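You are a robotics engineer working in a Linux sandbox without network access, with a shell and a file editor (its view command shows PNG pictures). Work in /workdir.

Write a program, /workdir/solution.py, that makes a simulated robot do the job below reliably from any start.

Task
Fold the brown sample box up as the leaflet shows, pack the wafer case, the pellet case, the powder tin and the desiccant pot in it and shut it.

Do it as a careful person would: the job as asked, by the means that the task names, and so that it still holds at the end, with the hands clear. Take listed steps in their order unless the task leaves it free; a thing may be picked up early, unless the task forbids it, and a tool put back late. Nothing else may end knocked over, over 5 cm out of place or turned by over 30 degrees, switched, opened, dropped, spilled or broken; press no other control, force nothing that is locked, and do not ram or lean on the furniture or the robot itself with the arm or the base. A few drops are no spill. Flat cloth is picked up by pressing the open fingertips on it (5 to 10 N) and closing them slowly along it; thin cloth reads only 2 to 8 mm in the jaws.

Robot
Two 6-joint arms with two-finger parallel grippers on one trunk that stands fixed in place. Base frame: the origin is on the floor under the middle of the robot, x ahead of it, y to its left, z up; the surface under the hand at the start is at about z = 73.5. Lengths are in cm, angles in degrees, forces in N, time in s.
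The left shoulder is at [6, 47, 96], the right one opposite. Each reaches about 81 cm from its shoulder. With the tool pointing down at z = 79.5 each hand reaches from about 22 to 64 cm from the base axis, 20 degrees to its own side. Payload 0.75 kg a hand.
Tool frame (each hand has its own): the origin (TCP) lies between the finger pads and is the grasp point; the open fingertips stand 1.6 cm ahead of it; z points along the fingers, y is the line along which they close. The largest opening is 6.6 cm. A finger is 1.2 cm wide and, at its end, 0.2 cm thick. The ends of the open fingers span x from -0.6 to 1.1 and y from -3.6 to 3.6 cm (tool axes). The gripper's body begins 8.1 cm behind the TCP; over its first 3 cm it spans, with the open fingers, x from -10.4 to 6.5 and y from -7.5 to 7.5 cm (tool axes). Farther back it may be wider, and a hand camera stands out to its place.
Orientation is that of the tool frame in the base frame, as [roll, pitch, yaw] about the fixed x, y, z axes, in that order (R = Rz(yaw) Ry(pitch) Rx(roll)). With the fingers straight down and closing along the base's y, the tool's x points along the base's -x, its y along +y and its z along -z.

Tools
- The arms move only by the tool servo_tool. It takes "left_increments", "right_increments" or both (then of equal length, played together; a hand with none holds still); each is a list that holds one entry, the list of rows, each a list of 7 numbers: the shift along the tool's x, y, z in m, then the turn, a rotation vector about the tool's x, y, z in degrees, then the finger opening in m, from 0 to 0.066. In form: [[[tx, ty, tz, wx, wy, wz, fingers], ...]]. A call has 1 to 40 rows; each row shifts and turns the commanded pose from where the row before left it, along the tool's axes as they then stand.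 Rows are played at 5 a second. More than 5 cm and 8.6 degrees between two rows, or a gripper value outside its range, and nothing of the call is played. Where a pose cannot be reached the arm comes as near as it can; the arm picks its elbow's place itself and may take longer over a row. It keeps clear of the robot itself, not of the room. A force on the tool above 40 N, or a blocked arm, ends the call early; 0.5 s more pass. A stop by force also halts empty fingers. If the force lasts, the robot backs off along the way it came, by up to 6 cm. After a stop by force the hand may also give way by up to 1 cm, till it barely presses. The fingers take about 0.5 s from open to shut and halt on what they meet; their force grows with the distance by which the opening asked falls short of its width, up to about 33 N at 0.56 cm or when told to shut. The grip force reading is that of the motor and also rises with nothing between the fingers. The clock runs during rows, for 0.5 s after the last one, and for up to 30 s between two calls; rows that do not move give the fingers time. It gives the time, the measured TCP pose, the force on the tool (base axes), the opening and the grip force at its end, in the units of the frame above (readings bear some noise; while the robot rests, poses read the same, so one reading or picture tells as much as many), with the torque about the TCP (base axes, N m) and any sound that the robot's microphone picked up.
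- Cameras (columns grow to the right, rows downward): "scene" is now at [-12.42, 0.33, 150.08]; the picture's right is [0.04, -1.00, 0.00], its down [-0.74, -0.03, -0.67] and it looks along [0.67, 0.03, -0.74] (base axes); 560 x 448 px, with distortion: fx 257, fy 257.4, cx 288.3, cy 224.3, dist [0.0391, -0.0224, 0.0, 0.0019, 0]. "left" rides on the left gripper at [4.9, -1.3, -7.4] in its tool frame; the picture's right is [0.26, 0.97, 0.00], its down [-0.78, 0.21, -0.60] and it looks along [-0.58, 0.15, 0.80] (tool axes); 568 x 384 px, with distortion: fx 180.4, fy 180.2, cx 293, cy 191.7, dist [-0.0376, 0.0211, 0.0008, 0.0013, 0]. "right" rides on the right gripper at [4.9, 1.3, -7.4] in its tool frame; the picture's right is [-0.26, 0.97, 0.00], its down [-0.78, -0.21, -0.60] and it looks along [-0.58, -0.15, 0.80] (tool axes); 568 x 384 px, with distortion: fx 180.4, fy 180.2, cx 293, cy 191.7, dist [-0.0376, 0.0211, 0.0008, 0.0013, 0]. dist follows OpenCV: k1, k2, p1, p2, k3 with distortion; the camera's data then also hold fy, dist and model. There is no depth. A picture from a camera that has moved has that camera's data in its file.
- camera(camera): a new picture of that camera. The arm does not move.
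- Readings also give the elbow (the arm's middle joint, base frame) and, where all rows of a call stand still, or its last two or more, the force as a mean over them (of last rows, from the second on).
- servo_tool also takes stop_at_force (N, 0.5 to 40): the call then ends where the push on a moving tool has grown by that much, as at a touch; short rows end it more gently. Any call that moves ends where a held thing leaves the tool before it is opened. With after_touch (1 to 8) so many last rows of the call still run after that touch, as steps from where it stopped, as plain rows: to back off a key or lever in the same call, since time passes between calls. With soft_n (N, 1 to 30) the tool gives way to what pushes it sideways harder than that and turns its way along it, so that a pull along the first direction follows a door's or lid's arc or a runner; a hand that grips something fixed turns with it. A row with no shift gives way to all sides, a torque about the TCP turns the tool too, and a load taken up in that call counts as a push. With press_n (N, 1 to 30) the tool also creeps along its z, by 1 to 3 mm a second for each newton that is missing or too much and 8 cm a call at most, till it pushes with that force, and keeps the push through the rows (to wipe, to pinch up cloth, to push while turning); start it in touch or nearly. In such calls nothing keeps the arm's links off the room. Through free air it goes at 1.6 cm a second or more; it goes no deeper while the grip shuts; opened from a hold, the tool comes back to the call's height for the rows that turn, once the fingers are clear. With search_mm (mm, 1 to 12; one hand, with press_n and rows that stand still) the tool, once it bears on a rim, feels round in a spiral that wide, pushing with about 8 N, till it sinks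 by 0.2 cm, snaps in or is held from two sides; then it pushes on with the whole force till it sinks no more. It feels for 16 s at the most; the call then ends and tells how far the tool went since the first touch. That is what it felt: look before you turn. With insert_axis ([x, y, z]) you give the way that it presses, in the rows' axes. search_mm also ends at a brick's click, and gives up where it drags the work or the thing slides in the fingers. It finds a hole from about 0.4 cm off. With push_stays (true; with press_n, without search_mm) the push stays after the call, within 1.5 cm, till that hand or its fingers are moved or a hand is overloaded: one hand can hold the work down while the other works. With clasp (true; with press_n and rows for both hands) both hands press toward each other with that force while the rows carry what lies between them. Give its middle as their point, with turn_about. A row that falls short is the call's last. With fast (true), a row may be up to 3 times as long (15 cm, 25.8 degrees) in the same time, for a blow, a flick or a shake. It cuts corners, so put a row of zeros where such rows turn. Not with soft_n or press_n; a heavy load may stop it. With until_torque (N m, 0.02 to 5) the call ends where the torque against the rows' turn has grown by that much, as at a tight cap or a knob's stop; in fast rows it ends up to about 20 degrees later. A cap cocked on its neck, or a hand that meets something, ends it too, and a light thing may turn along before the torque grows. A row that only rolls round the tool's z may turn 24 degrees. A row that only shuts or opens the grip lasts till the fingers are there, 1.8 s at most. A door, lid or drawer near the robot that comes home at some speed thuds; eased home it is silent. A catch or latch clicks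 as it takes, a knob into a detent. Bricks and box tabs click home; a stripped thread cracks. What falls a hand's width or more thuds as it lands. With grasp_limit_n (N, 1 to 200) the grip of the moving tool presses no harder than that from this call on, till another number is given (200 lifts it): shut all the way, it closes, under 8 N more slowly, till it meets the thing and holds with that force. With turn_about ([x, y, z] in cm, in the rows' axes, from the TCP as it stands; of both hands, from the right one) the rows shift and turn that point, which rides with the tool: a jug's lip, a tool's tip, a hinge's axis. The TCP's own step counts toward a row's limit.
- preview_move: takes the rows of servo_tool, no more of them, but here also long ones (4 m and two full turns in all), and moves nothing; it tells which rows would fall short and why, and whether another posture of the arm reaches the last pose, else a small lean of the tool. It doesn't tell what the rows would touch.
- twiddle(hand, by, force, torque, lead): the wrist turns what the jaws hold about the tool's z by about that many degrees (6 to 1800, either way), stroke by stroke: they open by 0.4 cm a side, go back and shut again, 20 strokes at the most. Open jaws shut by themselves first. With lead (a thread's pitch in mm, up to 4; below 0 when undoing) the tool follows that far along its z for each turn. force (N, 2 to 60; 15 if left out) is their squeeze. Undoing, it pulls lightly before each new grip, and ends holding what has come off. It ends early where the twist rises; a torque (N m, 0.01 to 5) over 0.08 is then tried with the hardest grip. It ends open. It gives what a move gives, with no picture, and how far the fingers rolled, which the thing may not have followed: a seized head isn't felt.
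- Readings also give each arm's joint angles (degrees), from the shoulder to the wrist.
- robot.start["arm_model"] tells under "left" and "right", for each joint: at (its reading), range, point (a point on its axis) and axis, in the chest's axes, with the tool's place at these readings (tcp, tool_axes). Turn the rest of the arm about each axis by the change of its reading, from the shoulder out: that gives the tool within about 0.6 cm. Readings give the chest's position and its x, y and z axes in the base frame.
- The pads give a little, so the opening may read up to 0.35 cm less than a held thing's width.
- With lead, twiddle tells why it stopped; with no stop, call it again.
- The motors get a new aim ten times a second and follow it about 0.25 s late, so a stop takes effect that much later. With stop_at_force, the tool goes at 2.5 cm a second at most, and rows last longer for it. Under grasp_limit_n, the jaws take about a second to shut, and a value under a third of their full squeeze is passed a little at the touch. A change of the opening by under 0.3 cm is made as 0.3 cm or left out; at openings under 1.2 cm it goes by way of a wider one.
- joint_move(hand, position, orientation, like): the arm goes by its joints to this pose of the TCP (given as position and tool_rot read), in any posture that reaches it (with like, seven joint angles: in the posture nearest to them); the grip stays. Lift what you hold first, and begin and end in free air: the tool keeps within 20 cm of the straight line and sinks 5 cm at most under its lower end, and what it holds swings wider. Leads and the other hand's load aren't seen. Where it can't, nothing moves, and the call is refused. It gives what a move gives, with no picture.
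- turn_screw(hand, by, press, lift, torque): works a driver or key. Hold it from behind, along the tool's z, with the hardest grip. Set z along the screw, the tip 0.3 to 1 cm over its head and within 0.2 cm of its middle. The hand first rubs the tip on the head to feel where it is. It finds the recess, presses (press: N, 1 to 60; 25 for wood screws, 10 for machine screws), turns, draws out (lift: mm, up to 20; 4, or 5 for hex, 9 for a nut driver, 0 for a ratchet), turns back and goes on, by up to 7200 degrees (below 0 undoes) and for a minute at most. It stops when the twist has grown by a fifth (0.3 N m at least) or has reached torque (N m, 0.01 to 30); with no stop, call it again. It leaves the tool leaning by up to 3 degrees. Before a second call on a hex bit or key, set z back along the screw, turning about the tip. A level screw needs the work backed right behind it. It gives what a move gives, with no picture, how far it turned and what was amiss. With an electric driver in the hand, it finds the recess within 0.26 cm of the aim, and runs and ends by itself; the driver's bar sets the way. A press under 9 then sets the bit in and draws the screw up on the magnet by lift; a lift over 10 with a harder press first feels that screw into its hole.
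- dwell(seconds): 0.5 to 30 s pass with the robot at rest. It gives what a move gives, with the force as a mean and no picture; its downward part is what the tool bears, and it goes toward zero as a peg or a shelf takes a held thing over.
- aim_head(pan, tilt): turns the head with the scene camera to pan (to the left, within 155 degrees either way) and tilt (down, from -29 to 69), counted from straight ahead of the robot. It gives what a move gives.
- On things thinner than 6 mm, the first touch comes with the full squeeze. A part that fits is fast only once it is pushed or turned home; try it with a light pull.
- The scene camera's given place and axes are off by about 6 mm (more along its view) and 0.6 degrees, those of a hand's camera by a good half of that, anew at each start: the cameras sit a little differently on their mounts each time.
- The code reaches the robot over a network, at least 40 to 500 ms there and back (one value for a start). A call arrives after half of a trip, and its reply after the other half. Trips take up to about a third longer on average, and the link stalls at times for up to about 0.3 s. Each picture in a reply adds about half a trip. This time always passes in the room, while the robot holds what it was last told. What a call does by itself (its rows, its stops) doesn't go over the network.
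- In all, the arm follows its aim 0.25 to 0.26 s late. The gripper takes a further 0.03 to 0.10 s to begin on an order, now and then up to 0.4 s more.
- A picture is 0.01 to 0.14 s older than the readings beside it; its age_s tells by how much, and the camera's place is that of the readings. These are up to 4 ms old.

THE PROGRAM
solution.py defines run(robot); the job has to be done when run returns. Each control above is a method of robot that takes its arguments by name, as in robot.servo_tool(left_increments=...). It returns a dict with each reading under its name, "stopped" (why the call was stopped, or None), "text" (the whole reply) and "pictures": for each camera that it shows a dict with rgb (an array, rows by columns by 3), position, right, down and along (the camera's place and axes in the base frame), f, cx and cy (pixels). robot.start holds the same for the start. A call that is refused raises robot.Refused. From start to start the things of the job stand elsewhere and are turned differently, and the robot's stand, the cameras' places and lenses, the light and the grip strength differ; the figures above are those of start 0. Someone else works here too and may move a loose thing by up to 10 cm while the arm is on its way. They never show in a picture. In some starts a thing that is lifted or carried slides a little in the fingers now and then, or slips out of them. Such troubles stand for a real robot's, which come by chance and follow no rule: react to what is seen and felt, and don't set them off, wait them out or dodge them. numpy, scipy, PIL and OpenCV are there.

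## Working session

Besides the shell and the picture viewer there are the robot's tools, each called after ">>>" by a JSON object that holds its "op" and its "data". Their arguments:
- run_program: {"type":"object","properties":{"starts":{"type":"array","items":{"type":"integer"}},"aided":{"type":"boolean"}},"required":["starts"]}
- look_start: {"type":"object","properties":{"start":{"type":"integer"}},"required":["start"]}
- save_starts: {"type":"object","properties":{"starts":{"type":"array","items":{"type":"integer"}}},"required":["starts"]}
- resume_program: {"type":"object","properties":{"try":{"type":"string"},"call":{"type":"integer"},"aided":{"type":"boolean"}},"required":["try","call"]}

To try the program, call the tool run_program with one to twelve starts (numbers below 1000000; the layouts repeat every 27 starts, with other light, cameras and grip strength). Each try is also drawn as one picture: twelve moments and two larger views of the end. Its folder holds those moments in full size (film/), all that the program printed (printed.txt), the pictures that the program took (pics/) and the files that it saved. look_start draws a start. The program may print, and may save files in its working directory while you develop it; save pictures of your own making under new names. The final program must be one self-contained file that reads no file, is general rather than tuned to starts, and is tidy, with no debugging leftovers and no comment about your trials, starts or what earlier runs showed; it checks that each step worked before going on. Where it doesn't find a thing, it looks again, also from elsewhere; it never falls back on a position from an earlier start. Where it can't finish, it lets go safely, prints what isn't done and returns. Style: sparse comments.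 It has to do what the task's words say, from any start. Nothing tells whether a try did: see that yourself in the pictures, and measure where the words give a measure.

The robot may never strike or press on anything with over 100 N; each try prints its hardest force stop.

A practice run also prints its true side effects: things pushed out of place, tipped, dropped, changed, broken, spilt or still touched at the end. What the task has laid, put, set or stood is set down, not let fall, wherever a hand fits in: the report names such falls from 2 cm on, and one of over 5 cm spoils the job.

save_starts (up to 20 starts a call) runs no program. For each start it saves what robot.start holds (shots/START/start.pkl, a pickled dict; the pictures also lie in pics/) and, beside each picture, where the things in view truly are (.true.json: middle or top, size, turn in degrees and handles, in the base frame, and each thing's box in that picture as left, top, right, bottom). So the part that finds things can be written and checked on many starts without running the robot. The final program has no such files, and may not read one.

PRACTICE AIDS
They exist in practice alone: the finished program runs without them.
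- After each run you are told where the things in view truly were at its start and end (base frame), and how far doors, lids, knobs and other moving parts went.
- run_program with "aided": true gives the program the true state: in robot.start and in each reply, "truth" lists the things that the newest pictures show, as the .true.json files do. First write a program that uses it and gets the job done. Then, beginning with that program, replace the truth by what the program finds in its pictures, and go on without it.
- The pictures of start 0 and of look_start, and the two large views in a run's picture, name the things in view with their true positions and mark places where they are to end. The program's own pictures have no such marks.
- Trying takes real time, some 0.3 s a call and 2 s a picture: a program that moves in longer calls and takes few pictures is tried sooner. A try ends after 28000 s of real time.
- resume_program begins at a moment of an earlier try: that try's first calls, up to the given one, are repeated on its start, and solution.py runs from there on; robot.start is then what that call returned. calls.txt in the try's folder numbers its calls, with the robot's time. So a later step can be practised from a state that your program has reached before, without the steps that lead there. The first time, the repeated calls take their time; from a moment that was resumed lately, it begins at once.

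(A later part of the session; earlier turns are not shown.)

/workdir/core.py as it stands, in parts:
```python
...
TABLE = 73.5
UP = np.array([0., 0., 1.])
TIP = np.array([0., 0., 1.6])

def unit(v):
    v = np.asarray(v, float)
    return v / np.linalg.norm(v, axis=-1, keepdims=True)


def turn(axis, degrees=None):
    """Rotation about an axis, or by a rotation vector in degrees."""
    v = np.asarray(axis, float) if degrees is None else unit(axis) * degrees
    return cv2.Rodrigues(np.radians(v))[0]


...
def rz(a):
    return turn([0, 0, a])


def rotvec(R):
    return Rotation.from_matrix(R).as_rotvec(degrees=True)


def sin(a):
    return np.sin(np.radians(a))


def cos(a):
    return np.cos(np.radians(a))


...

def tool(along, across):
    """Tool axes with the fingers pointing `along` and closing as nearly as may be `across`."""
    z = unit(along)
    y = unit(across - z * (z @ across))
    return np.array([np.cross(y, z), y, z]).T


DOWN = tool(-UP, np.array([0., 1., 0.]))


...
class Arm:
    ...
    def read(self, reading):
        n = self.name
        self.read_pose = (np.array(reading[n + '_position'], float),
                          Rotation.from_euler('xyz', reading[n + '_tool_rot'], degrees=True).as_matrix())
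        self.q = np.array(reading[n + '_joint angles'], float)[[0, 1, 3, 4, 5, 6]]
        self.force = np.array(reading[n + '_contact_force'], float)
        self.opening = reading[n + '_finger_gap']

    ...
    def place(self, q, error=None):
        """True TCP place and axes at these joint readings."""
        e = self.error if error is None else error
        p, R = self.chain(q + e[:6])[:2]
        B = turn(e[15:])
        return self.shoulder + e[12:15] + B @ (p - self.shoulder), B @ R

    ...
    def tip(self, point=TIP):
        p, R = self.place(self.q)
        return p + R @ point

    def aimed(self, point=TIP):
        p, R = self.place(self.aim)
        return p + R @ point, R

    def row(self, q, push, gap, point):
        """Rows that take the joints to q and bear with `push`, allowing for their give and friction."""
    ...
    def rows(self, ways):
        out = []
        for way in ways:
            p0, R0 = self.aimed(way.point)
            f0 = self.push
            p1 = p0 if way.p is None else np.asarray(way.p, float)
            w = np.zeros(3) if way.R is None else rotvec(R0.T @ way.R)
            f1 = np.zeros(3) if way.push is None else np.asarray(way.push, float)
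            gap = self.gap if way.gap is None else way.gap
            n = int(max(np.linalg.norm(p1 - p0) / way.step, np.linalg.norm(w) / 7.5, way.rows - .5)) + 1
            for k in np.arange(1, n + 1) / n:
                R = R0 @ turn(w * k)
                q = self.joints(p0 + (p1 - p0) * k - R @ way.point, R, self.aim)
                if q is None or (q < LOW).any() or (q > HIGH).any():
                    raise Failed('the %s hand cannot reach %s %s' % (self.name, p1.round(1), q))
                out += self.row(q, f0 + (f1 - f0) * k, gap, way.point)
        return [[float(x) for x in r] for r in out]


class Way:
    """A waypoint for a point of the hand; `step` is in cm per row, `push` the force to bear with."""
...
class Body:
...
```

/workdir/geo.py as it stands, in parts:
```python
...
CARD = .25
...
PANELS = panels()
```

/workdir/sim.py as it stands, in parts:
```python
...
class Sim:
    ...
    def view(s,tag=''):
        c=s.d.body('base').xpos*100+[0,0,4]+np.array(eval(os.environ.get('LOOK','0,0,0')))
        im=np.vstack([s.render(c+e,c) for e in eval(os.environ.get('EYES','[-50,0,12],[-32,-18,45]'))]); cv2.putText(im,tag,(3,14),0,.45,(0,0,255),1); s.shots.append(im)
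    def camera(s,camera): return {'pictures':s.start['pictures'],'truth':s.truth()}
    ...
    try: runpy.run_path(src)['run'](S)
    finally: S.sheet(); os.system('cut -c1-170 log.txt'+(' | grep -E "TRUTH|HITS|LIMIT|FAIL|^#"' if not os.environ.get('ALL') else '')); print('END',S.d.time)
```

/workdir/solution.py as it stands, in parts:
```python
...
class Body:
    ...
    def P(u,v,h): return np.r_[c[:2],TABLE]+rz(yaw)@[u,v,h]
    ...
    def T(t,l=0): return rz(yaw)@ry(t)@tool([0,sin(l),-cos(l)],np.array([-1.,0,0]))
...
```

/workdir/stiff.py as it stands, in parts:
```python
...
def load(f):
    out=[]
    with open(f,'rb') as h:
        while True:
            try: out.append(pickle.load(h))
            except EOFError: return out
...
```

View /workdir/v/a.jpg

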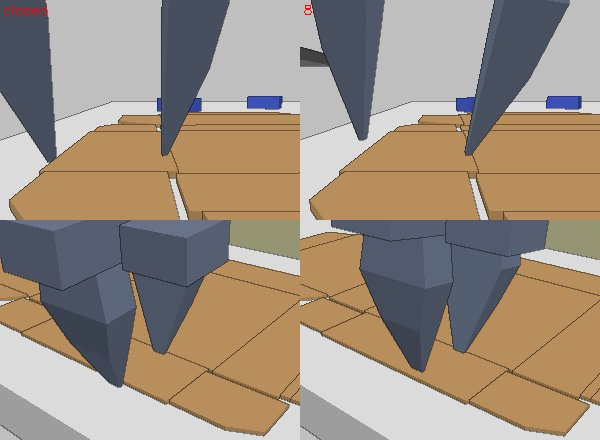

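```bash
cd /workdir && python3 - <<'E'
t=open('core.py').read()
t=t.replace("""            gap = self.gap if way.gap is None else way.gap
""","""            g0, g1 = self.gap, self.gap if way.gap is None else way.gap
""")
t=t.replace("""                out += self.row(q, f0 + (f1 - f0) * k, gap, way.point)""","""                gap = g0 + (g1 - g0) * k
                if k < 1 and min(abs(gap - self.gap), abs(gap - g1)) < .35:
                    gap = self.gap
                out += self.row(q, f0 + (f1 - f0) * k, gap, way.point)""")
t=t.replace("TIP = np.array([0., 0., 1.6])","TIP = np.array([.3, 0., 1.6])")
t=t.replace('''def tool(along, across):
    """Tool axes with the fingers pointing `along` and closing as nearly as may be `across`."""
    z = unit(along)
    y = unit(across - z * (z @ across))
    return np.array([np.cross(y, z), y, z]).T


DOWN = tool(-UP, np.array([0., 1., 0.]))
''','''def hand(across, tilt, side, lean):
    """Tool axes that close along `across`, tilted that way, with the camera on `side` and leaning there."""
    z = -(cos(lean) * (sin(tilt) * across + cos(tilt) * UP) + sin(lean) * side)
    x = unit(side - z * (z @ side))
    return np.array([x, np.cross(z, x), z]).T


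def finger(R, towards, gap):
    """The tip of the finger that lies `towards` a direction, in tool axes."""
    return TIP + [0, np.sign(R[:, 1] @ towards) * gap / 2, 0]


DOWN = np.diag([-1., 1., -1.])
''')
open('core.py','w').write(t)
E
cat >> geo.py <<'E'


class Box:
    """Where the box is and how far its creases are folded. `lid` is 1 with the lid to the left, else -1."""

    def __init__(self, x, y, yaw, lid):
        self.pose, self.lid = np.array([x, y, yaw], float), lid
        self.angle = dict.fromkeys(PANELS, 0.)

    @property
    def axes(self):
        return rz(self.pose[2]) * [1, self.lid, 1]

    def at(self, u, v, h=0.):
        return np.array([*self.pose[:2], TABLE]) + self.axes @ [u, v, h]

    def on(self, panel, points, **angles):
        """Where points (u, v, height over the card's middle) of the flat blank go with their panel."""
        points = np.array(points, float)
        while panel != 'base':
            parent, point, axis, _ = PANELS[panel]
            pivot = np.array([*point, 0])
            points = (points - pivot) @ turn([*axis, 0], angles.get(panel, self.angle[panel])).T + pivot
            panel = parent
        return points @ self.axes.T + self.at(0, 0, CARD / 2)
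E
cat > fold.py <<'E'


# ---------------------------------------------------------------- the job

PLACE = (41.5, -5.5, -3.)
CREASE = 3.8e-4     # N m per degree and cm


def rest(angle):
    """The angle that a crease springs back to."""
    return .555 * angle - 4.2


class Job:
    def __init__(self, robot):
        self.robot, self.body = robot, Body(robot)
        self.move = self.body.move

    def assign(self, box):
        self.box = box
        self.fore, self.aft = (self.body.right, self.body.left)[::box.lid]

    def axes(self):
        return self.box.axes.T[:2]

    def upright(self, arm, lean=0., tilt=0.):
        """Closing across the box, leaning to the arm's own end of it."""
        U, V = self.axes()
        return hand(U, tilt, V if arm is self.aft else -V, lean)

    def rise(self, arm, height):
        p = arm.aimed()[0]
        return [Way(rows=2)] * bool(arm.push.any()) + [Way([p[0], p[1], max(p[2], TABLE + height)])]

    def hold(self, arm, u, v, lean, force=18, height=CARD, gap=6.6):
        R, at = self.upright(arm, lean), self.box.at
        height += .45 * sin(lean)
        return arm, self.rise(arm, 9) + [Way(at(u, v, 9), R, gap), Way(at(u, v, height + 1.2)),
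                                         Way(at(u, v, height), step=.5), Way(push=-force * UP, rows=4)]

    def pinch_up(self, arm, hinge, out, side, length, lean=0., tilt=28.):
        """Starts a flat flap: one finger stands beside its crease, the other lifts it by its edge."""
        gap = min(6.6, length + 1.75)
        R = hand(out, 4, side, lean)
        outer, inner = finger(R, out, gap), finger(R, -out, gap)
        edge = hinge + length * out
        self.move((arm, self.rise(arm, 8) + [
            Way(edge + .9 * out + 8 * UP, R, gap, point=outer), Way(edge + .9 * out + 1.2 * UP, point=outer),
            Way(edge + .9 * out, push=-2 * UP, step=.5, point=outer),
            Way(edge, push=-2 * UP - 3 * out, step=.4, point=outer),
            Way(edge - gap * out + .2 * UP, push=-20 * UP - 3 * out, rows=4, point=inner)]))
        self.snap('_pressed')
        self.move((arm, [Way(gap=length - .8, push=-20 * UP - 3 * out, rows=1, point=inner),
                         Way(push=-20 * UP, rows=3, point=inner)]), grasp_limit_n=8)
        inner = finger(R, -out, arm.opening)
        R = hand(out, -tilt, side, lean)
        self.move((arm, [Way(R=R, push=-20 * UP, rows=6, point=inner)]))
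        self.snap('pinched')
        outer = finger(R, out, gap)
        self.move((arm, [Way(rows=2, point=inner), Way(arm.aimed(inner)[0] + .7 * UP, point=inner),
                         Way(edge + .6 * out + 3.8 * UP, gap=gap, rows=2, point=outer)]))

    def sweep(self, arm, hinge, out, side, length, width, top, tilt=30., lean=0., late=(10., 25.)):
        """Goes under a started flap and bends it over to `top` degrees."""
        R = hand(out, tilt, side, lean)
        outer = finger(R, out, 6.6)
        edge, low, r = hinge + length * out, .45 * sin(lean) * UP, length - 1.2

        def arc(a, r, R=None, step=.8):
            normal = cos(a) * UP - sin(a) * out
            force = CREASE * width * (.445 * a + 12.6) / (r if a > 70 else length) * 100
            return Way(hinge + .12 * UP + r * (cos(a) * out + sin(a) * UP) - .12 * normal + low * abs(cos(a)), R,
                       push=force * normal, step=step, point=outer)
        self.move((arm, [Way(edge + 1.2 * out + 2.5 * UP, R, 6.6, point=outer), Way(edge + 1.2 * out + UP, point=outer),
                         Way(edge + 1.2 * out + low, push=-UP, step=.5, point=outer),
                         Way(edge - .7 * out + low, push=-UP - 1.5 * out, step=.5, point=outer),
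                         arc(15, length - .9, step=.5), arc(35, length - 1.1, step=.6),
                         arc(60, r, hand(out, late[0], side, late[1]), .6)] +
                   [arc(a, r) for a in np.linspace(60, top, 7)[1:]] + [arc(top, r)]), grasp_limit_n=200)
        self.snap('swept')
        back = [arc(a, r, step=1.5) for a in np.linspace(top, rest(top) - 25, 5)[1:]]
        for way, k in zip(back, (.6, .3, 0, 0)):
            way.push = way.push * k
        self.move((arm, back + [Way(back[-1].p + 6 * UP, point=outer)]))

    def fold_side(self, s):
        name = 'far side' if s > 0 else 'near side'
        self.move(self.hold(self.aft, -2 * s, 4.5, 35))
        U, V = self.axes()
        v = -5.5 if s > 0 else -3.5
        self.pinch_up(self.fore, self.box.at(8.1 * s, v), s * U, -V, 4.85, lean=3 if s > 0 else 0)
        self.cheat(name, 12)
        self.look('started')
        U, V = self.axes()
        self.sweep(self.fore, self.box.at(8.1 * s, v + 1), s * U, -V, 4.85, 14.5, 134,
                   *((22, 28) if s > 0 else (30, 10)))
        self.box.angle[name] = 70
        self.look(name)

    def fold_ear(self, arm, s):
        end = 1 if arm is self.aft else -1
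        near = 'far ' if s > 0 else 'near '
        name = near + ('back ear' if end > 0 else 'front ear')

        def spot(a):
            return self.box.on(name, [s * 11.1, end * 11.4, -.5], **{name: a})
        R = self.upright(arm, 25)
        ways = self.rise(arm, 8) + [Way(spot(-30) + 5 * UP, R, 0), Way(spot(-30), step=1.5)]
        ways += [Way(spot(a), step=1.2) for a in np.linspace(-10, 170, 10)]
        self.move((arm, ways))
        self.snap(name)
        self.move((arm, [Way(spot(a), step=2) for a in np.linspace(150, 65, 5)] + [Way(spot(65) + 5 * UP)]))
        self.box.angle[name] = 85

    def fold_ears(self):
        self.move(self.hold(self.aft, 0, 4.5, 35))
        for s in (1, -1):
            self.fold_ear(self.fore, s)
        self.move((self.aft, self.rise(self.aft, 9) + [Way(self.box.at(0, 14, 10))]))
        self.look('front ears')
        self.move(self.hold(self.fore, 0, -1.5, 20))
        for s in (1, -1):
            self.fold_ear(self.aft, s)
        self.move((self.fore, self.rise(self.fore, 10) + [Way(self.box.at(0, -16, 10))]))
        self.look('back ears')

    def roll_front(self):
        arm = self.fore
        self.move(self.hold(self.aft, -1, 1.5, 20))
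        U, V = self.axes()
        self.pinch_up(arm, self.box.at(1, -13.2), -V, -U, 4.6)
        self.cheat('inner', 8); self.cheat('top', 4)
        self.look('started')
        U, V = self.axes()
        at = self.box.at

        def push(front, top, inner, tilt, gap, r=3.6, force=0.):
            R = hand(-V, tilt, -U, 0)
            a = front + top + inner
            return Way(self.box.on('inner', [1, -13.2 - r, -.3], front=front, top=top, inner=inner), R, gap,
                       force * (cos(a) * UP + sin(a) * V), step=.8, point=finger(R, V, gap))
        self.move((arm, [Way(at(1, -19.3, 3), hand(-V, 38, -U, 0), 0), Way(at(1, -19.3, 1)),
                         Way(at(1, -19.3, .1), push=-UP, step=.5), Way(at(1, -17.5, .1), push=-UP + V, step=.5),
                         push(8, 3, 5, 38, 0, 4, 1), push(20, 5, 6, 38, 0, 3.8, 1.5), push(38, 9, 9, 38, 0, force=2),
                         push(55, 18, 15, 38, 0, force=2.5), push(70, 32, 28, 38, 0, force=3.5)]), grasp_limit_n=200)
        self.snap('up')
        self.move((arm, [push(75, 40, 36, 30, 6.2, force=4)]))
        self.snap('open')
        self.move((arm, [push(85, 50, 46, 18, 5.2, force=4)]))
        self.snap('a')
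        self.move((arm, [push(90, 60, 58, 8, 4, force=5)]))
        self.snap('b')
        self.move((arm, [push(90, 75, 70, 0, 2.8, force=4)]))
        self.snap('c')
        self.move((arm, [Way(at(1, -7.33, 1.3), gap=0, rows=4), Way(rows=3)]))
        self.snap('d')
        self.move((arm, [Way(gap=3, rows=2), Way(at(1, -7.33, 10))]))
        self.look('front')
E
cat > dev.py <<'E'

# ---- dev helpers
import pickle
np.set_printoptions(precision=2, suppress=True, linewidth=200)
STD = ('time','left_','right_','chest','head pan','left joints','right joints')
def say(*a):
    with open('log.txt','a') as f: print(*a,file=f)
def _note(self, o, rows):
    ex=' | '.join(l for l in o['text'].split('\n') if not l.startswith(STD))[:200]
    for a in rows:
        p,R=a.aimed(); R2=a.place(a.q)[1]
        say('%.1f'%o['time'],a.name[0],('# '+ex) if ex else '','aim',p-[0,0,TABLE],'err',a.tip()-p,'rot',rotvec(R2@R.T).round(1),'push',a.push.round(0),'F',a.force.round(0),'gap',a.opening,o[a.name+'_grasp_force'])
    with open('log.pkl','ab') as f: pickle.dump(([dict(name=a.name,aim=a.aim,pull=a.pull,slack=a.slack,sent=a.sent,push=a.push,q=a.q,error=a.error,moved=a in rows) for a in (self.left,self.right)],{k:v for k,v in o.items() if k not in('pictures',)}),f)
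Body.note=_note
def short(n): return n[17:].replace('left ','L').replace('right ','R').replace(' ','').replace('front','f').replace('back','b').replace('wall','W').replace('lidw','w').replace('lidf','f')
def truth(o,tag=''):
    t=o.get('truth') or []
    b=[x for x in t if x['name']=='brown sample box']
    ang={short(x['name']):x['now'] for x in t if 'now' in x}
    say('   TRUTH',tag,*['%s %s %s'%(x['centre'],x['yaw'],x['tilt']) for x in b],*['%s=%.0f'%kv for kv in sorted(ang.items()) if abs(kv[1])>1.5])
    if not b: return None,None,ang
    return np.array(b[0]['centre']),b[0]['yaw'],ang
CAL={(5,'left'):[0.09,0.3,0.08,-0.93,-1.25,3.26,0.09,0.27,0.04,-0.21,-0.17,-0.07,-0.49,-0.17,-0.02,0.2,-0.3,0],
(5,'right'):[1.04,0.82,-0.81,-3.27,1.94,0.34,-0.19,0.43,0.06,-0.11,-0.06,-0.05,0.38,0.02,-0.19,-0.07,-0.05,0.03],
(10,'left'):[0.14,0.17,-0.07,0.34,-2.54,-1.28,0.18,-0.19,-0.05,-0.26,0.06,0.03,-0.55,0.19,0.03,0.02,-0.03,0],
(10,'right'):[0.38,0.14,0.35,-1.41,-1.68,-0.59,0.18,0.2,-0.15,0.18,0,-0.02,-0.59,0.1,-0.19,-0.24,-0.42,0.01],
(23,'left'):[0.96,-0.03,-0.16,-1.15,-2.01,-0.39,-0.07,0.12,0.22,-0.01,0.19,-0.01,-0.46,0.38,-0.14,0.12,0.14,-0.03],
(23,'right'):[-0.67,0.27,-0.68,0.81,5.48,-1.01,0.12,0.15,0.09,-0.4,-0.24,-0.03,1.19,-0.13,-0.11,0.33,0.73,-0.02]}
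def which(robot):
    c=[x for x in robot.start['truth'] if x['name']=='brown sample box'][0]['centre']
    return {(46.3, 3.4): 5, (48.3, -6.6): 10, (45.5, -1.0): 23}[tuple(c[:2])]
class Counter:
    def __init__(s,r,n): s.r,s.n,s.start=r,n,r.start
    def __getattr__(s,k):
        v=getattr(s.r,k)
        if k not in('servo_tool','camera','dwell','aim_head','joint_move'): return v
        def g(*a,**kw): s.n+=1; return v(*a,**kw)
        return g
class Dev(Job):
    def snap(s,tag='',cam=None):
        if hasattr(s.robot,'local') and not tag.startswith('_'): s.robot.view(tag)
        return truth(s.robot.camera(camera=cam or s.last.name),tag)
    def look(s,tag=''):
        c,yaw,a=s.snap('_'+tag)
        if c is None: c,yaw,a=s.snap('_'+tag,'scene')
        s.box.pose=np.array([c[0],c[1],yaw])
    def cheat(s,k,v):
        if hasattr(s.robot,'local'): s.robot.cheat(k,v)
    def drag(s):
        for i in range(3):
            d=np.array(PLACE)-s.box.pose
            if np.abs(d[:2]).max()<.6 and abs(d[2])<1.6: break
            s.move(s.hold(s.fore,0,-4,25,8),s.hold(s.aft,0,16,25,8))
            goal=Box(*PLACE,s.box.lid); U,V=goal.axes.T[:2]; P=[]
            for a,v,side in((s.fore,-4,-V),(s.aft,16,V)):
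                p=goal.at(0,v,.44); f=unit(p-s.box.at(0,v,.44))*4
                P.append((a,[Way(push=f-8*UP),Way(p,hand(U,0,side,25),push=f-8*UP,rows=14),Way(push=f-8*UP,rows=2),Way(rows=2),Way(p+8*UP)]))
            s.move(*P); s.look('dragged')
def run(robot):
    import base64,os
    st=pickle.loads(base64.b64decode(RESUME)) if RESUME else None
    robot=Counter(robot,st['n'] if st else 0); J=Dev(robot); B=J.body; J.last=B.right
    mv=J.move
    def move(*p,**k): J.last=p[0][0]; return mv(*p,**k)
    J.move=move
    if st:
        for a in(B.left,B.right): a.__dict__.update(st[a.name])
        J.assign(Box(*st['pose'],1)); J.box.angle=st['angle']
    else:
        if not hasattr(robot,'local'):
            for a in (B.left,B.right): a.error=np.array(CAL[which(robot),a.name],float)
        c,yaw,_=truth(robot.start); J.assign(Box(c[0],c[1],yaw,1))
    try:
        for name in STAGES:
            say('# STAGE',name,'call',robot.n)
            with open('stages.pkl','ab') as f: pickle.dump(dict(stage=name,n=robot.n,pose=J.box.pose,angle=J.box.angle,left=B.left.__dict__,right=B.right.__dict__),f)
            if name!='end': eval('J.'+name)
    except Failed as e: say('FAILED',e); print('FAILED',e)
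E
cat > mk.py <<'E'
"""mk.py 'stage;stage' [RUN STAGE]"""
import sys,pickle,base64,glob,py_compile
res=None
if len(sys.argv)>2:
    run=glob.glob('runs/'+sys.argv[2]+'*')[0]
    with open(run+'/stages.pkl','rb') as f:
        while True:
            st=pickle.load(f)
            if st['stage']==sys.argv[3]: break
    res=base64.b64encode(pickle.dumps(st)); print('resume',run,'call',st['n'])
src=''.join(open(f).read() for f in('core.py','geo.py','fold.py','dev.py'))+'\nRESUME=%r\nSTAGES=%r\n'%(res,sys.argv[1].split(';')+['end'])
open('solution.py','w').write(src); py_compile.compile('solution.py',doraise=True)
E
sed -i 's/grep -E "TRUTH|HITS|LIMIT|FAIL|^#"/grep -E "TRUTH|FAIL|#"/' sim.py
python3 mk.py 'fold_side(1);fold_side(-1);fold_ears();roll_front()'; time python3 sim.py 10 41.5,-5.5,-3
```

```text
   TRUTH  [41.5, -5.5, 73.6] -3.0 0
# STAGE fold_side(1) call 0
   TRUTH _pressed [41.5, -5.5, 73.6] -3.0 0
   TRUTH pinched [41.5, -5.5, 73.6] -3.1 0 Rside=32
16.5 r #  HITS {'left bracket/right bracket': 9} aim [ 51.83 -11.55   2.25] err [ 0. -0.  0.] rot [ 0. -0. -0.] push [0. 0. 0.] F [-18. -18.   6.] gap 6.6 0.0
   TRUTH _started [41.4, -5.6, 73.6] -3.8 0 Rside=12
   TRUTH swept [41.3, -5.6, 73.6] -4.1 0 Rside=132
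   TRUTH _far side [41.3, -5.6, 73.6] -4.1 0 Rside=68
# STAGE fold_side(-1) call 12
   TRUTH _pressed [41.3, -5.6, 73.6] -4.2 0 Rside=66
37.3 r #  HITS {'left bracket/right bracket': 15} aim [31.8  -8.43  1.72] err [-0.08 -0.14 -0.05] rot [-0.1 -0.1  1. ] push [  0.   0. -20.] F [-21. -23.  27.] gap 5.78 8
   TRUTH pinched [41.3, -5.6, 73.6] -4.3 0 Lside=42 Rside=65
39.0 r #  HITS {'left bracket/right bracket': 3} aim [30.44 -8.33  2.25] err [-0.  0.  0.] rot [0. 0. 0.] push [0. 0. 0.] F [18. 19. -6.] gap 6.6 -0.0
   TRUTH _started [41.3, -5.5, 73.6] -4.4 0 Lside=12 Rside=65
   TRUTH swept [41.4, -5.5, 73.6] -4.0 0 Lside=134 Rside=65
   TRUTH _near side [41.4, -5.5, 73.6] -4.0 0 Lside=69 Rside=65
# STAGE fold_ears() call 24
   TRUTH far front ear [41.4, -5.4, 73.6] -4.0 0 Lside=66 Rfear=160 Rside=57
   TRUTH near front ear [41.4, -5.4, 73.6] -4.1 0 Lfear=155 Lside=63 Rfear=84 Rside=64
   TRUTH _front ears [41.4, -5.4, 73.6] -4.2 0 Lfear=81 Lside=65 Rfear=84 Rside=64
FAILED the left hand cannot reach [49.6 -2.6 76.9] [ 42.68  72.03  23.82  20.72  69.27 -56.37]
FAILED the left hand cannot reach [49.6 -2.6 76.9] [ 42.68  72.03  23.82  20.72  69.27 -56.37]
END 75.49999999999645
real	0m16.989s
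user	0m21.202s
sys	0m0.237s
```

```bash
cd /workdir && ls && cat core.py && cat geo.py
```

```text
__pycache__
armfit.py
ba.pkl
ba.py
cal1.pkl
cal1.py
cal2.py
calib.pkl
calib2.pkl
cam.py
core.py
dev.py
e.py
exp1.py
exp10.py
exp11.py
exp2.py
exp3.py
exp4.py
exp5.py
exp6.py
exp7.py
exp8.py
exp9.py
fit0.py
fold.py
fr1.py
fr2.py
geo.py
kin.py
kin0.py
lay.py
lg.sh
lib0.py
mk.py
mk.sh
mock.py
mosaic.py
pics
plot.py
runs
shape.py
sheet.py
shots
sim.py
solution.py
start0
stiff.py
v
import cv2
import numpy as np
from scipy.spatial.transform import Rotation

TABLE = 73.5
UP = np.array([0., 0., 1.])
TIP = np.array([.3, 0., 1.6])


def unit(v):
    v = np.asarray(v, float)
    return v / np.linalg.norm(v, axis=-1, keepdims=True)


def turn(axis, degrees=None):
    """Rotation about an axis, or by a rotation vector in degrees."""
    v = np.asarray(axis, float) if degrees is None else unit(axis) * degrees
    return cv2.Rodrigues(np.radians(v))[0]


def rx(a):
    return turn([a, 0, 0])


def ry(a):
    return turn([0, a, 0])


def rz(a):
    return turn([0, 0, a])


def rotvec(R):
    return Rotation.from_matrix(R).as_rotvec(degrees=True)


def sin(a):
    return np.sin(np.radians(a))


def cos(a):
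    return np.cos(np.radians(a))


def atan2(y, x):
    return np.degrees(np.arctan2(y, x))


def wrap(a):
    return (a + 180) % 360 - 180


def hand(across, tilt, side, lean):
    """Tool axes that close along `across`, tilted that way, with the camera on `side` and leaning there."""
    z = -(cos(lean) * (sin(tilt) * across + cos(tilt) * UP) + sin(lean) * side)
    x = unit(side - z * (z @ side))
    return np.array([x, np.cross(z, x), z]).T


def finger(R, towards, gap):
    """The tip of the finger that lies `towards` a direction, in tool axes."""
    return TIP + [0, np.sign(R[:, 1] @ towards) * gap / 2, 0]


DOWN = np.diag([-1., 1., -1.])


class Failed(Exception):
    pass


# ---------------------------------------------------------------- arms

LOW = np.array([-175, -104, 14, -175, -105, -175.])
HIGH = np.array([175, 70, 178, 175, 126, 175.])
STIFFNESS = np.array([1.35, 5.5, 5.5, 1.15, 2.5, 0.2])      # N m per degree
SAG = np.array([0, 0.6, 0.2, 0, 0.2, 0])
DEAD_BAND = np.array([0.03, 0.62, 0.4, 0.25, 0.28, 0.1])
UPPER_ARM, FOREARM, HAND = np.array([5.955, 0, 30]), 30., 19.97


class Arm:
    """One arm. `error` holds its joint offsets, camera mount and base offset, as seen by its camera."""

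    def __init__(self, name, reading):
        self.name = name
        self.sign = -1 if name == 'left' else 1
        self.shoulder = np.array([6., -47. * self.sign, 96.])
        self.error = np.zeros(18)
        self.read(reading)
        self.gap = 6.6
        self.sent = (np.array(reading[name + '_position']) + [0, 0, .4], DOWN)
        self.aim, self.pull, self.slack = self.q.copy(), self.q.copy(), np.zeros(6)
        self.push, self.trim = np.zeros(3), np.zeros(6)

    def read(self, reading):
        n = self.name
        self.read_pose = (np.array(reading[n + '_position'], float),
                          Rotation.from_euler('xyz', reading[n + '_tool_rot'], degrees=True).as_matrix())
        self.q = np.array(reading[n + '_joint angles'], float)[[0, 1, 3, 4, 5, 6]]
        self.force = np.array(reading[n + '_contact_force'], float)
        self.opening = reading[n + '_finger_gap']

    def chain(self, q):
        """Nominal TCP place and axes, and each joint's axis and a point on it."""
        s = self.sign
        R1 = rz(s * q[0])
        R2 = R1 @ ry(q[1])
        R3 = R2 @ ry(q[2])
        R4 = R3 @ rz(s * q[3])
        R5 = R4 @ ry(q[4])
        elbow = self.shoulder + R2 @ UPPER_ARM
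        wrist = elbow + FOREARM * R3[:, 2]
        axes = np.array([s * UP, R1[:, 1], R1[:, 1], s * R3[:, 2], R4[:, 1], s * R5[:, 2]])
        points = np.array([self.shoulder, self.shoulder, elbow, wrist, wrist, wrist])
        return wrist + HAND * R5[:, 2], R5 @ rz(s * q[5]), axes, points

    def place(self, q, error=None):
        """True TCP place and axes at these joint readings."""
        e = self.error if error is None else error
        p, R = self.chain(q + e[:6])[:2]
        B = turn(e[15:])
        return self.shoulder + e[12:15] + B @ (p - self.shoulder), B @ R

    def joints(self, p, R, near):
        """Joint readings that put the TCP there, in the posture nearest to `near`; None if out of reach."""
        e, s = self.error, self.sign
        B = turn(e[15:]).T
        R = B @ R
        w = B @ (p - self.shoulder - e[12:15]) - HAND * R[:, 2]
        upper = np.linalg.norm(UPPER_ARM)
        c = (w @ w - upper ** 2 - FOREARM ** 2) / (2 * upper * FOREARM)
        if abs(c) > 1:
            return None
        bend, kink, waist = np.degrees(np.arccos(c)), atan2(UPPER_ARM[0], UPPER_ARM[2]), atan2(w[1], w[0])
        q1 = atan2(np.hypot(w[0], w[1]), w[2]) - atan2(FOREARM * sin(bend), upper + FOREARM * c) - kink
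        M = (rz(waist) @ ry(q1 + bend + kink)).T @ R
        q3, q4 = s * atan2(M[1, 2], M[0, 2]), np.degrees(np.arccos(np.clip(M[2, 2], -1, 1)))
        q5 = s * atan2(M[2, 1], -M[2, 0])
        options = np.array([[s * waist, q1, bend + kink, q3, q4, q5],
                            [s * waist, q1, bend + kink, q3 + 180, -q4, q5 + 180]]) - e[:6]
        options = near + wrap(options - near)
        return options[np.abs(options - near)[:, 3:5].sum(1).argmin()]

    def tip(self, point=TIP):
        p, R = self.place(self.q)
        return p + R @ point

    def aimed(self, point=TIP):
        p, R = self.place(self.aim)
        return p + R @ point, R

    def row(self, q, push, gap, point):
        """Rows that take the joints to q and bear with `push`, allowing for their give and friction."""
        p, R, axes, points = self.chain(q)
        pull = q + (np.cross(axes, p + R @ point - points) @ push) / 100 / STIFFNESS
        self.slack = np.clip(self.slack + (pull - self.pull) / .15, -1, 1)
        self.aim, self.pull, self.push, self.gap = q, pull, push, gap
        p, R = self.chain(pull - SAG + DEAD_BAND * self.slack + self.trim)[:2]
        p0, R0 = self.sent
        self.sent = (p, R)
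        w = rotvec(R0.T @ R)
        n = int(max(np.linalg.norm(p - p0) / 4.95, np.linalg.norm(w) / 8.55)) + 1
        return [[*((R0 @ turn(w * i / n)).T @ (p - p0) / n / 100), *(w / n), gap / 100] for i in range(n)]

    def rows(self, ways):
        out = []
        for way in ways:
            p0, R0 = self.aimed(way.point)
            f0 = self.push
            p1 = p0 if way.p is None else np.asarray(way.p, float)
            w = np.zeros(3) if way.R is None else rotvec(R0.T @ way.R)
            f1 = np.zeros(3) if way.push is None else np.asarray(way.push, float)
            g0, g1 = self.gap, self.gap if way.gap is None else way.gap
            n = int(max(np.linalg.norm(p1 - p0) / way.step, np.linalg.norm(w) / 7.5, way.rows - .5)) + 1
            for k in np.arange(1, n + 1) / n:
                R = R0 @ turn(w * k)
                q = self.joints(p0 + (p1 - p0) * k - R @ way.point, R, self.aim)
                if q is None or (q < LOW).any() or (q > HIGH).any():
                    raise Failed('the %s hand cannot reach %s %s' % (self.name, p1.round(1), q))
                gap = g0 + (g1 - g0) * k
                if k < 1 and min(abs(gap - self.gap), abs(gap - g1)) < .35:
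                    gap = self.gap
                out += self.row(q, f0 + (f1 - f0) * k, gap, way.point)
        return [[float(x) for x in r] for r in out]


class Way:
    """A waypoint for a point of the hand; `step` is in cm per row, `push` the force to bear with."""

    def __init__(self, p=None, R=None, gap=None, push=None, step=3.5, rows=1, point=TIP):
        self.p, self.R, self.gap, self.push = p, R, gap, push
        self.step, self.rows, self.point = step, rows, np.asarray(point, float)


class Body:
    def __init__(self, robot):
        self.robot = robot
        self.left, self.right = Arm('left', robot.start), Arm('right', robot.start)

    def move(self, *plans, **options):
        """Plays (arm, waypoints) pairs together."""
        rows = {arm: arm.rows(ways) for arm, ways in plans}
        n = max(map(len, rows.values()))
        for arm, r in rows.items():
            r += [[0., 0., 0., 0., 0., 0., arm.gap / 100]] * (n - len(r))
        for i in range(0, n, 40):
            reply = self.robot.servo_tool(**{a.name + '_increments': [r[i:i + 40]] for a, r in rows.items()}, **options)
            self.left.read(reply)
            self.right.read(reply)
            self.note(reply, rows)
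            if reply['stopped']:
                raise Failed('a move was stopped: %s' % reply['stopped'])
        return reply

    def note(self, reply, rows):
        pass


# ---------------------------------------------------------------- the box

CARD = .25


def panels():
    """Each panel's parent, crease (a point and the axis that folds it up) and outline in the flat blank.

    u runs across the blank, v from the front wall towards the lid."""
    def both(half):
        return half + [(-u, v) for u, v in half[::-1]]
    out = {'base': (None, None, None, both([(8.1, -7.68), (8.1, 7.63)]))}
    for name, parent, v, half in (('front', 'base', -7.68, [(8.22, -7.68), (8.22, -12.5)]),
                                  ('top', 'front', -12.5, [(7.91, -12.5), (7.87, -13.2)]),
                                  ('inner', 'top', -13.2, [(7.87, -13.2), (7.6, -17.8)]),
                                  ('back', 'base', 7.63, [(8.12, 7.63), (8.12, 12.4)]),
                                  ('lid', 'back', 12.4, [(7.88, 12.4), (7.88, 26.7)]),
                                  ('flap', 'lid', 26.7, [(7.25, 26.7), (6.05, 30.68)])):
        out[name] = (parent, (0, v), (np.sign(v), 0), both(half))
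    for s, n in ((-1, 'near '), (1, 'far ')):
        for name, parent, point, axis, outline in (
                ('side', 'base', (8.1, 0), (0, -s), [(8.1, -7.3), (12.95, -7.3), (12.95, 7.22), (8.1, 7.22)]),
                ('front ear', n + 'side', (0, -7.35), (-1, 0),
                 [(8.5, -7.35), (8.5, -13.37), (11.8, -13.37), (12.77, -11.35), (12.77, -7.35)]),
                ('back ear', n + 'side', (0, 7.3), (1, 0),
                 [(8.5, 7.3), (12.77, 7.3), (12.77, 10.75), (11.8, 12.8), (8.5, 12.8)]),
                ('wing', 'lid', (7.75, 0), (0, -s), [(7.8, 13.0), (8.7, 13.28), (9.75, 14.13), (10.65, 15.37),
                                                     (11.7, 17.4), (11.7, 24.5), (7.8, 26.03)])):
            out[n + name] = (parent, (s * point[0], point[1]), axis, [(s * u, v) for u, v in outline])
    return out


PANELS = panels()


class Box:
    """Where the box is and how far its creases are folded. `lid` is 1 with the lid to the left, else -1."""

    def __init__(self, x, y, yaw, lid):
        self.pose, self.lid = np.array([x, y, yaw], float), lid
        self.angle = dict.fromkeys(PANELS, 0.)

    @property
    def axes(self):
        return rz(self.pose[2]) * [1, self.lid, 1]

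    def at(self, u, v, h=0.):
        return np.array([*self.pose[:2], TABLE]) + self.axes @ [u, v, h]

    def on(self, panel, points, **angles):
        """Where points (u, v, height over the card's middle) of the flat blank go with their panel."""
        points = np.array(points, float)
        while panel != 'base':
            parent, point, axis, _ = PANELS[panel]
            pivot = np.array([*point, 0])
            points = (points - pivot) @ turn([*axis, 0], angles.get(panel, self.angle[panel])).T + pivot
            panel = parent
        return points @ self.axes.T + self.at(0, 0, CARD / 2)
```

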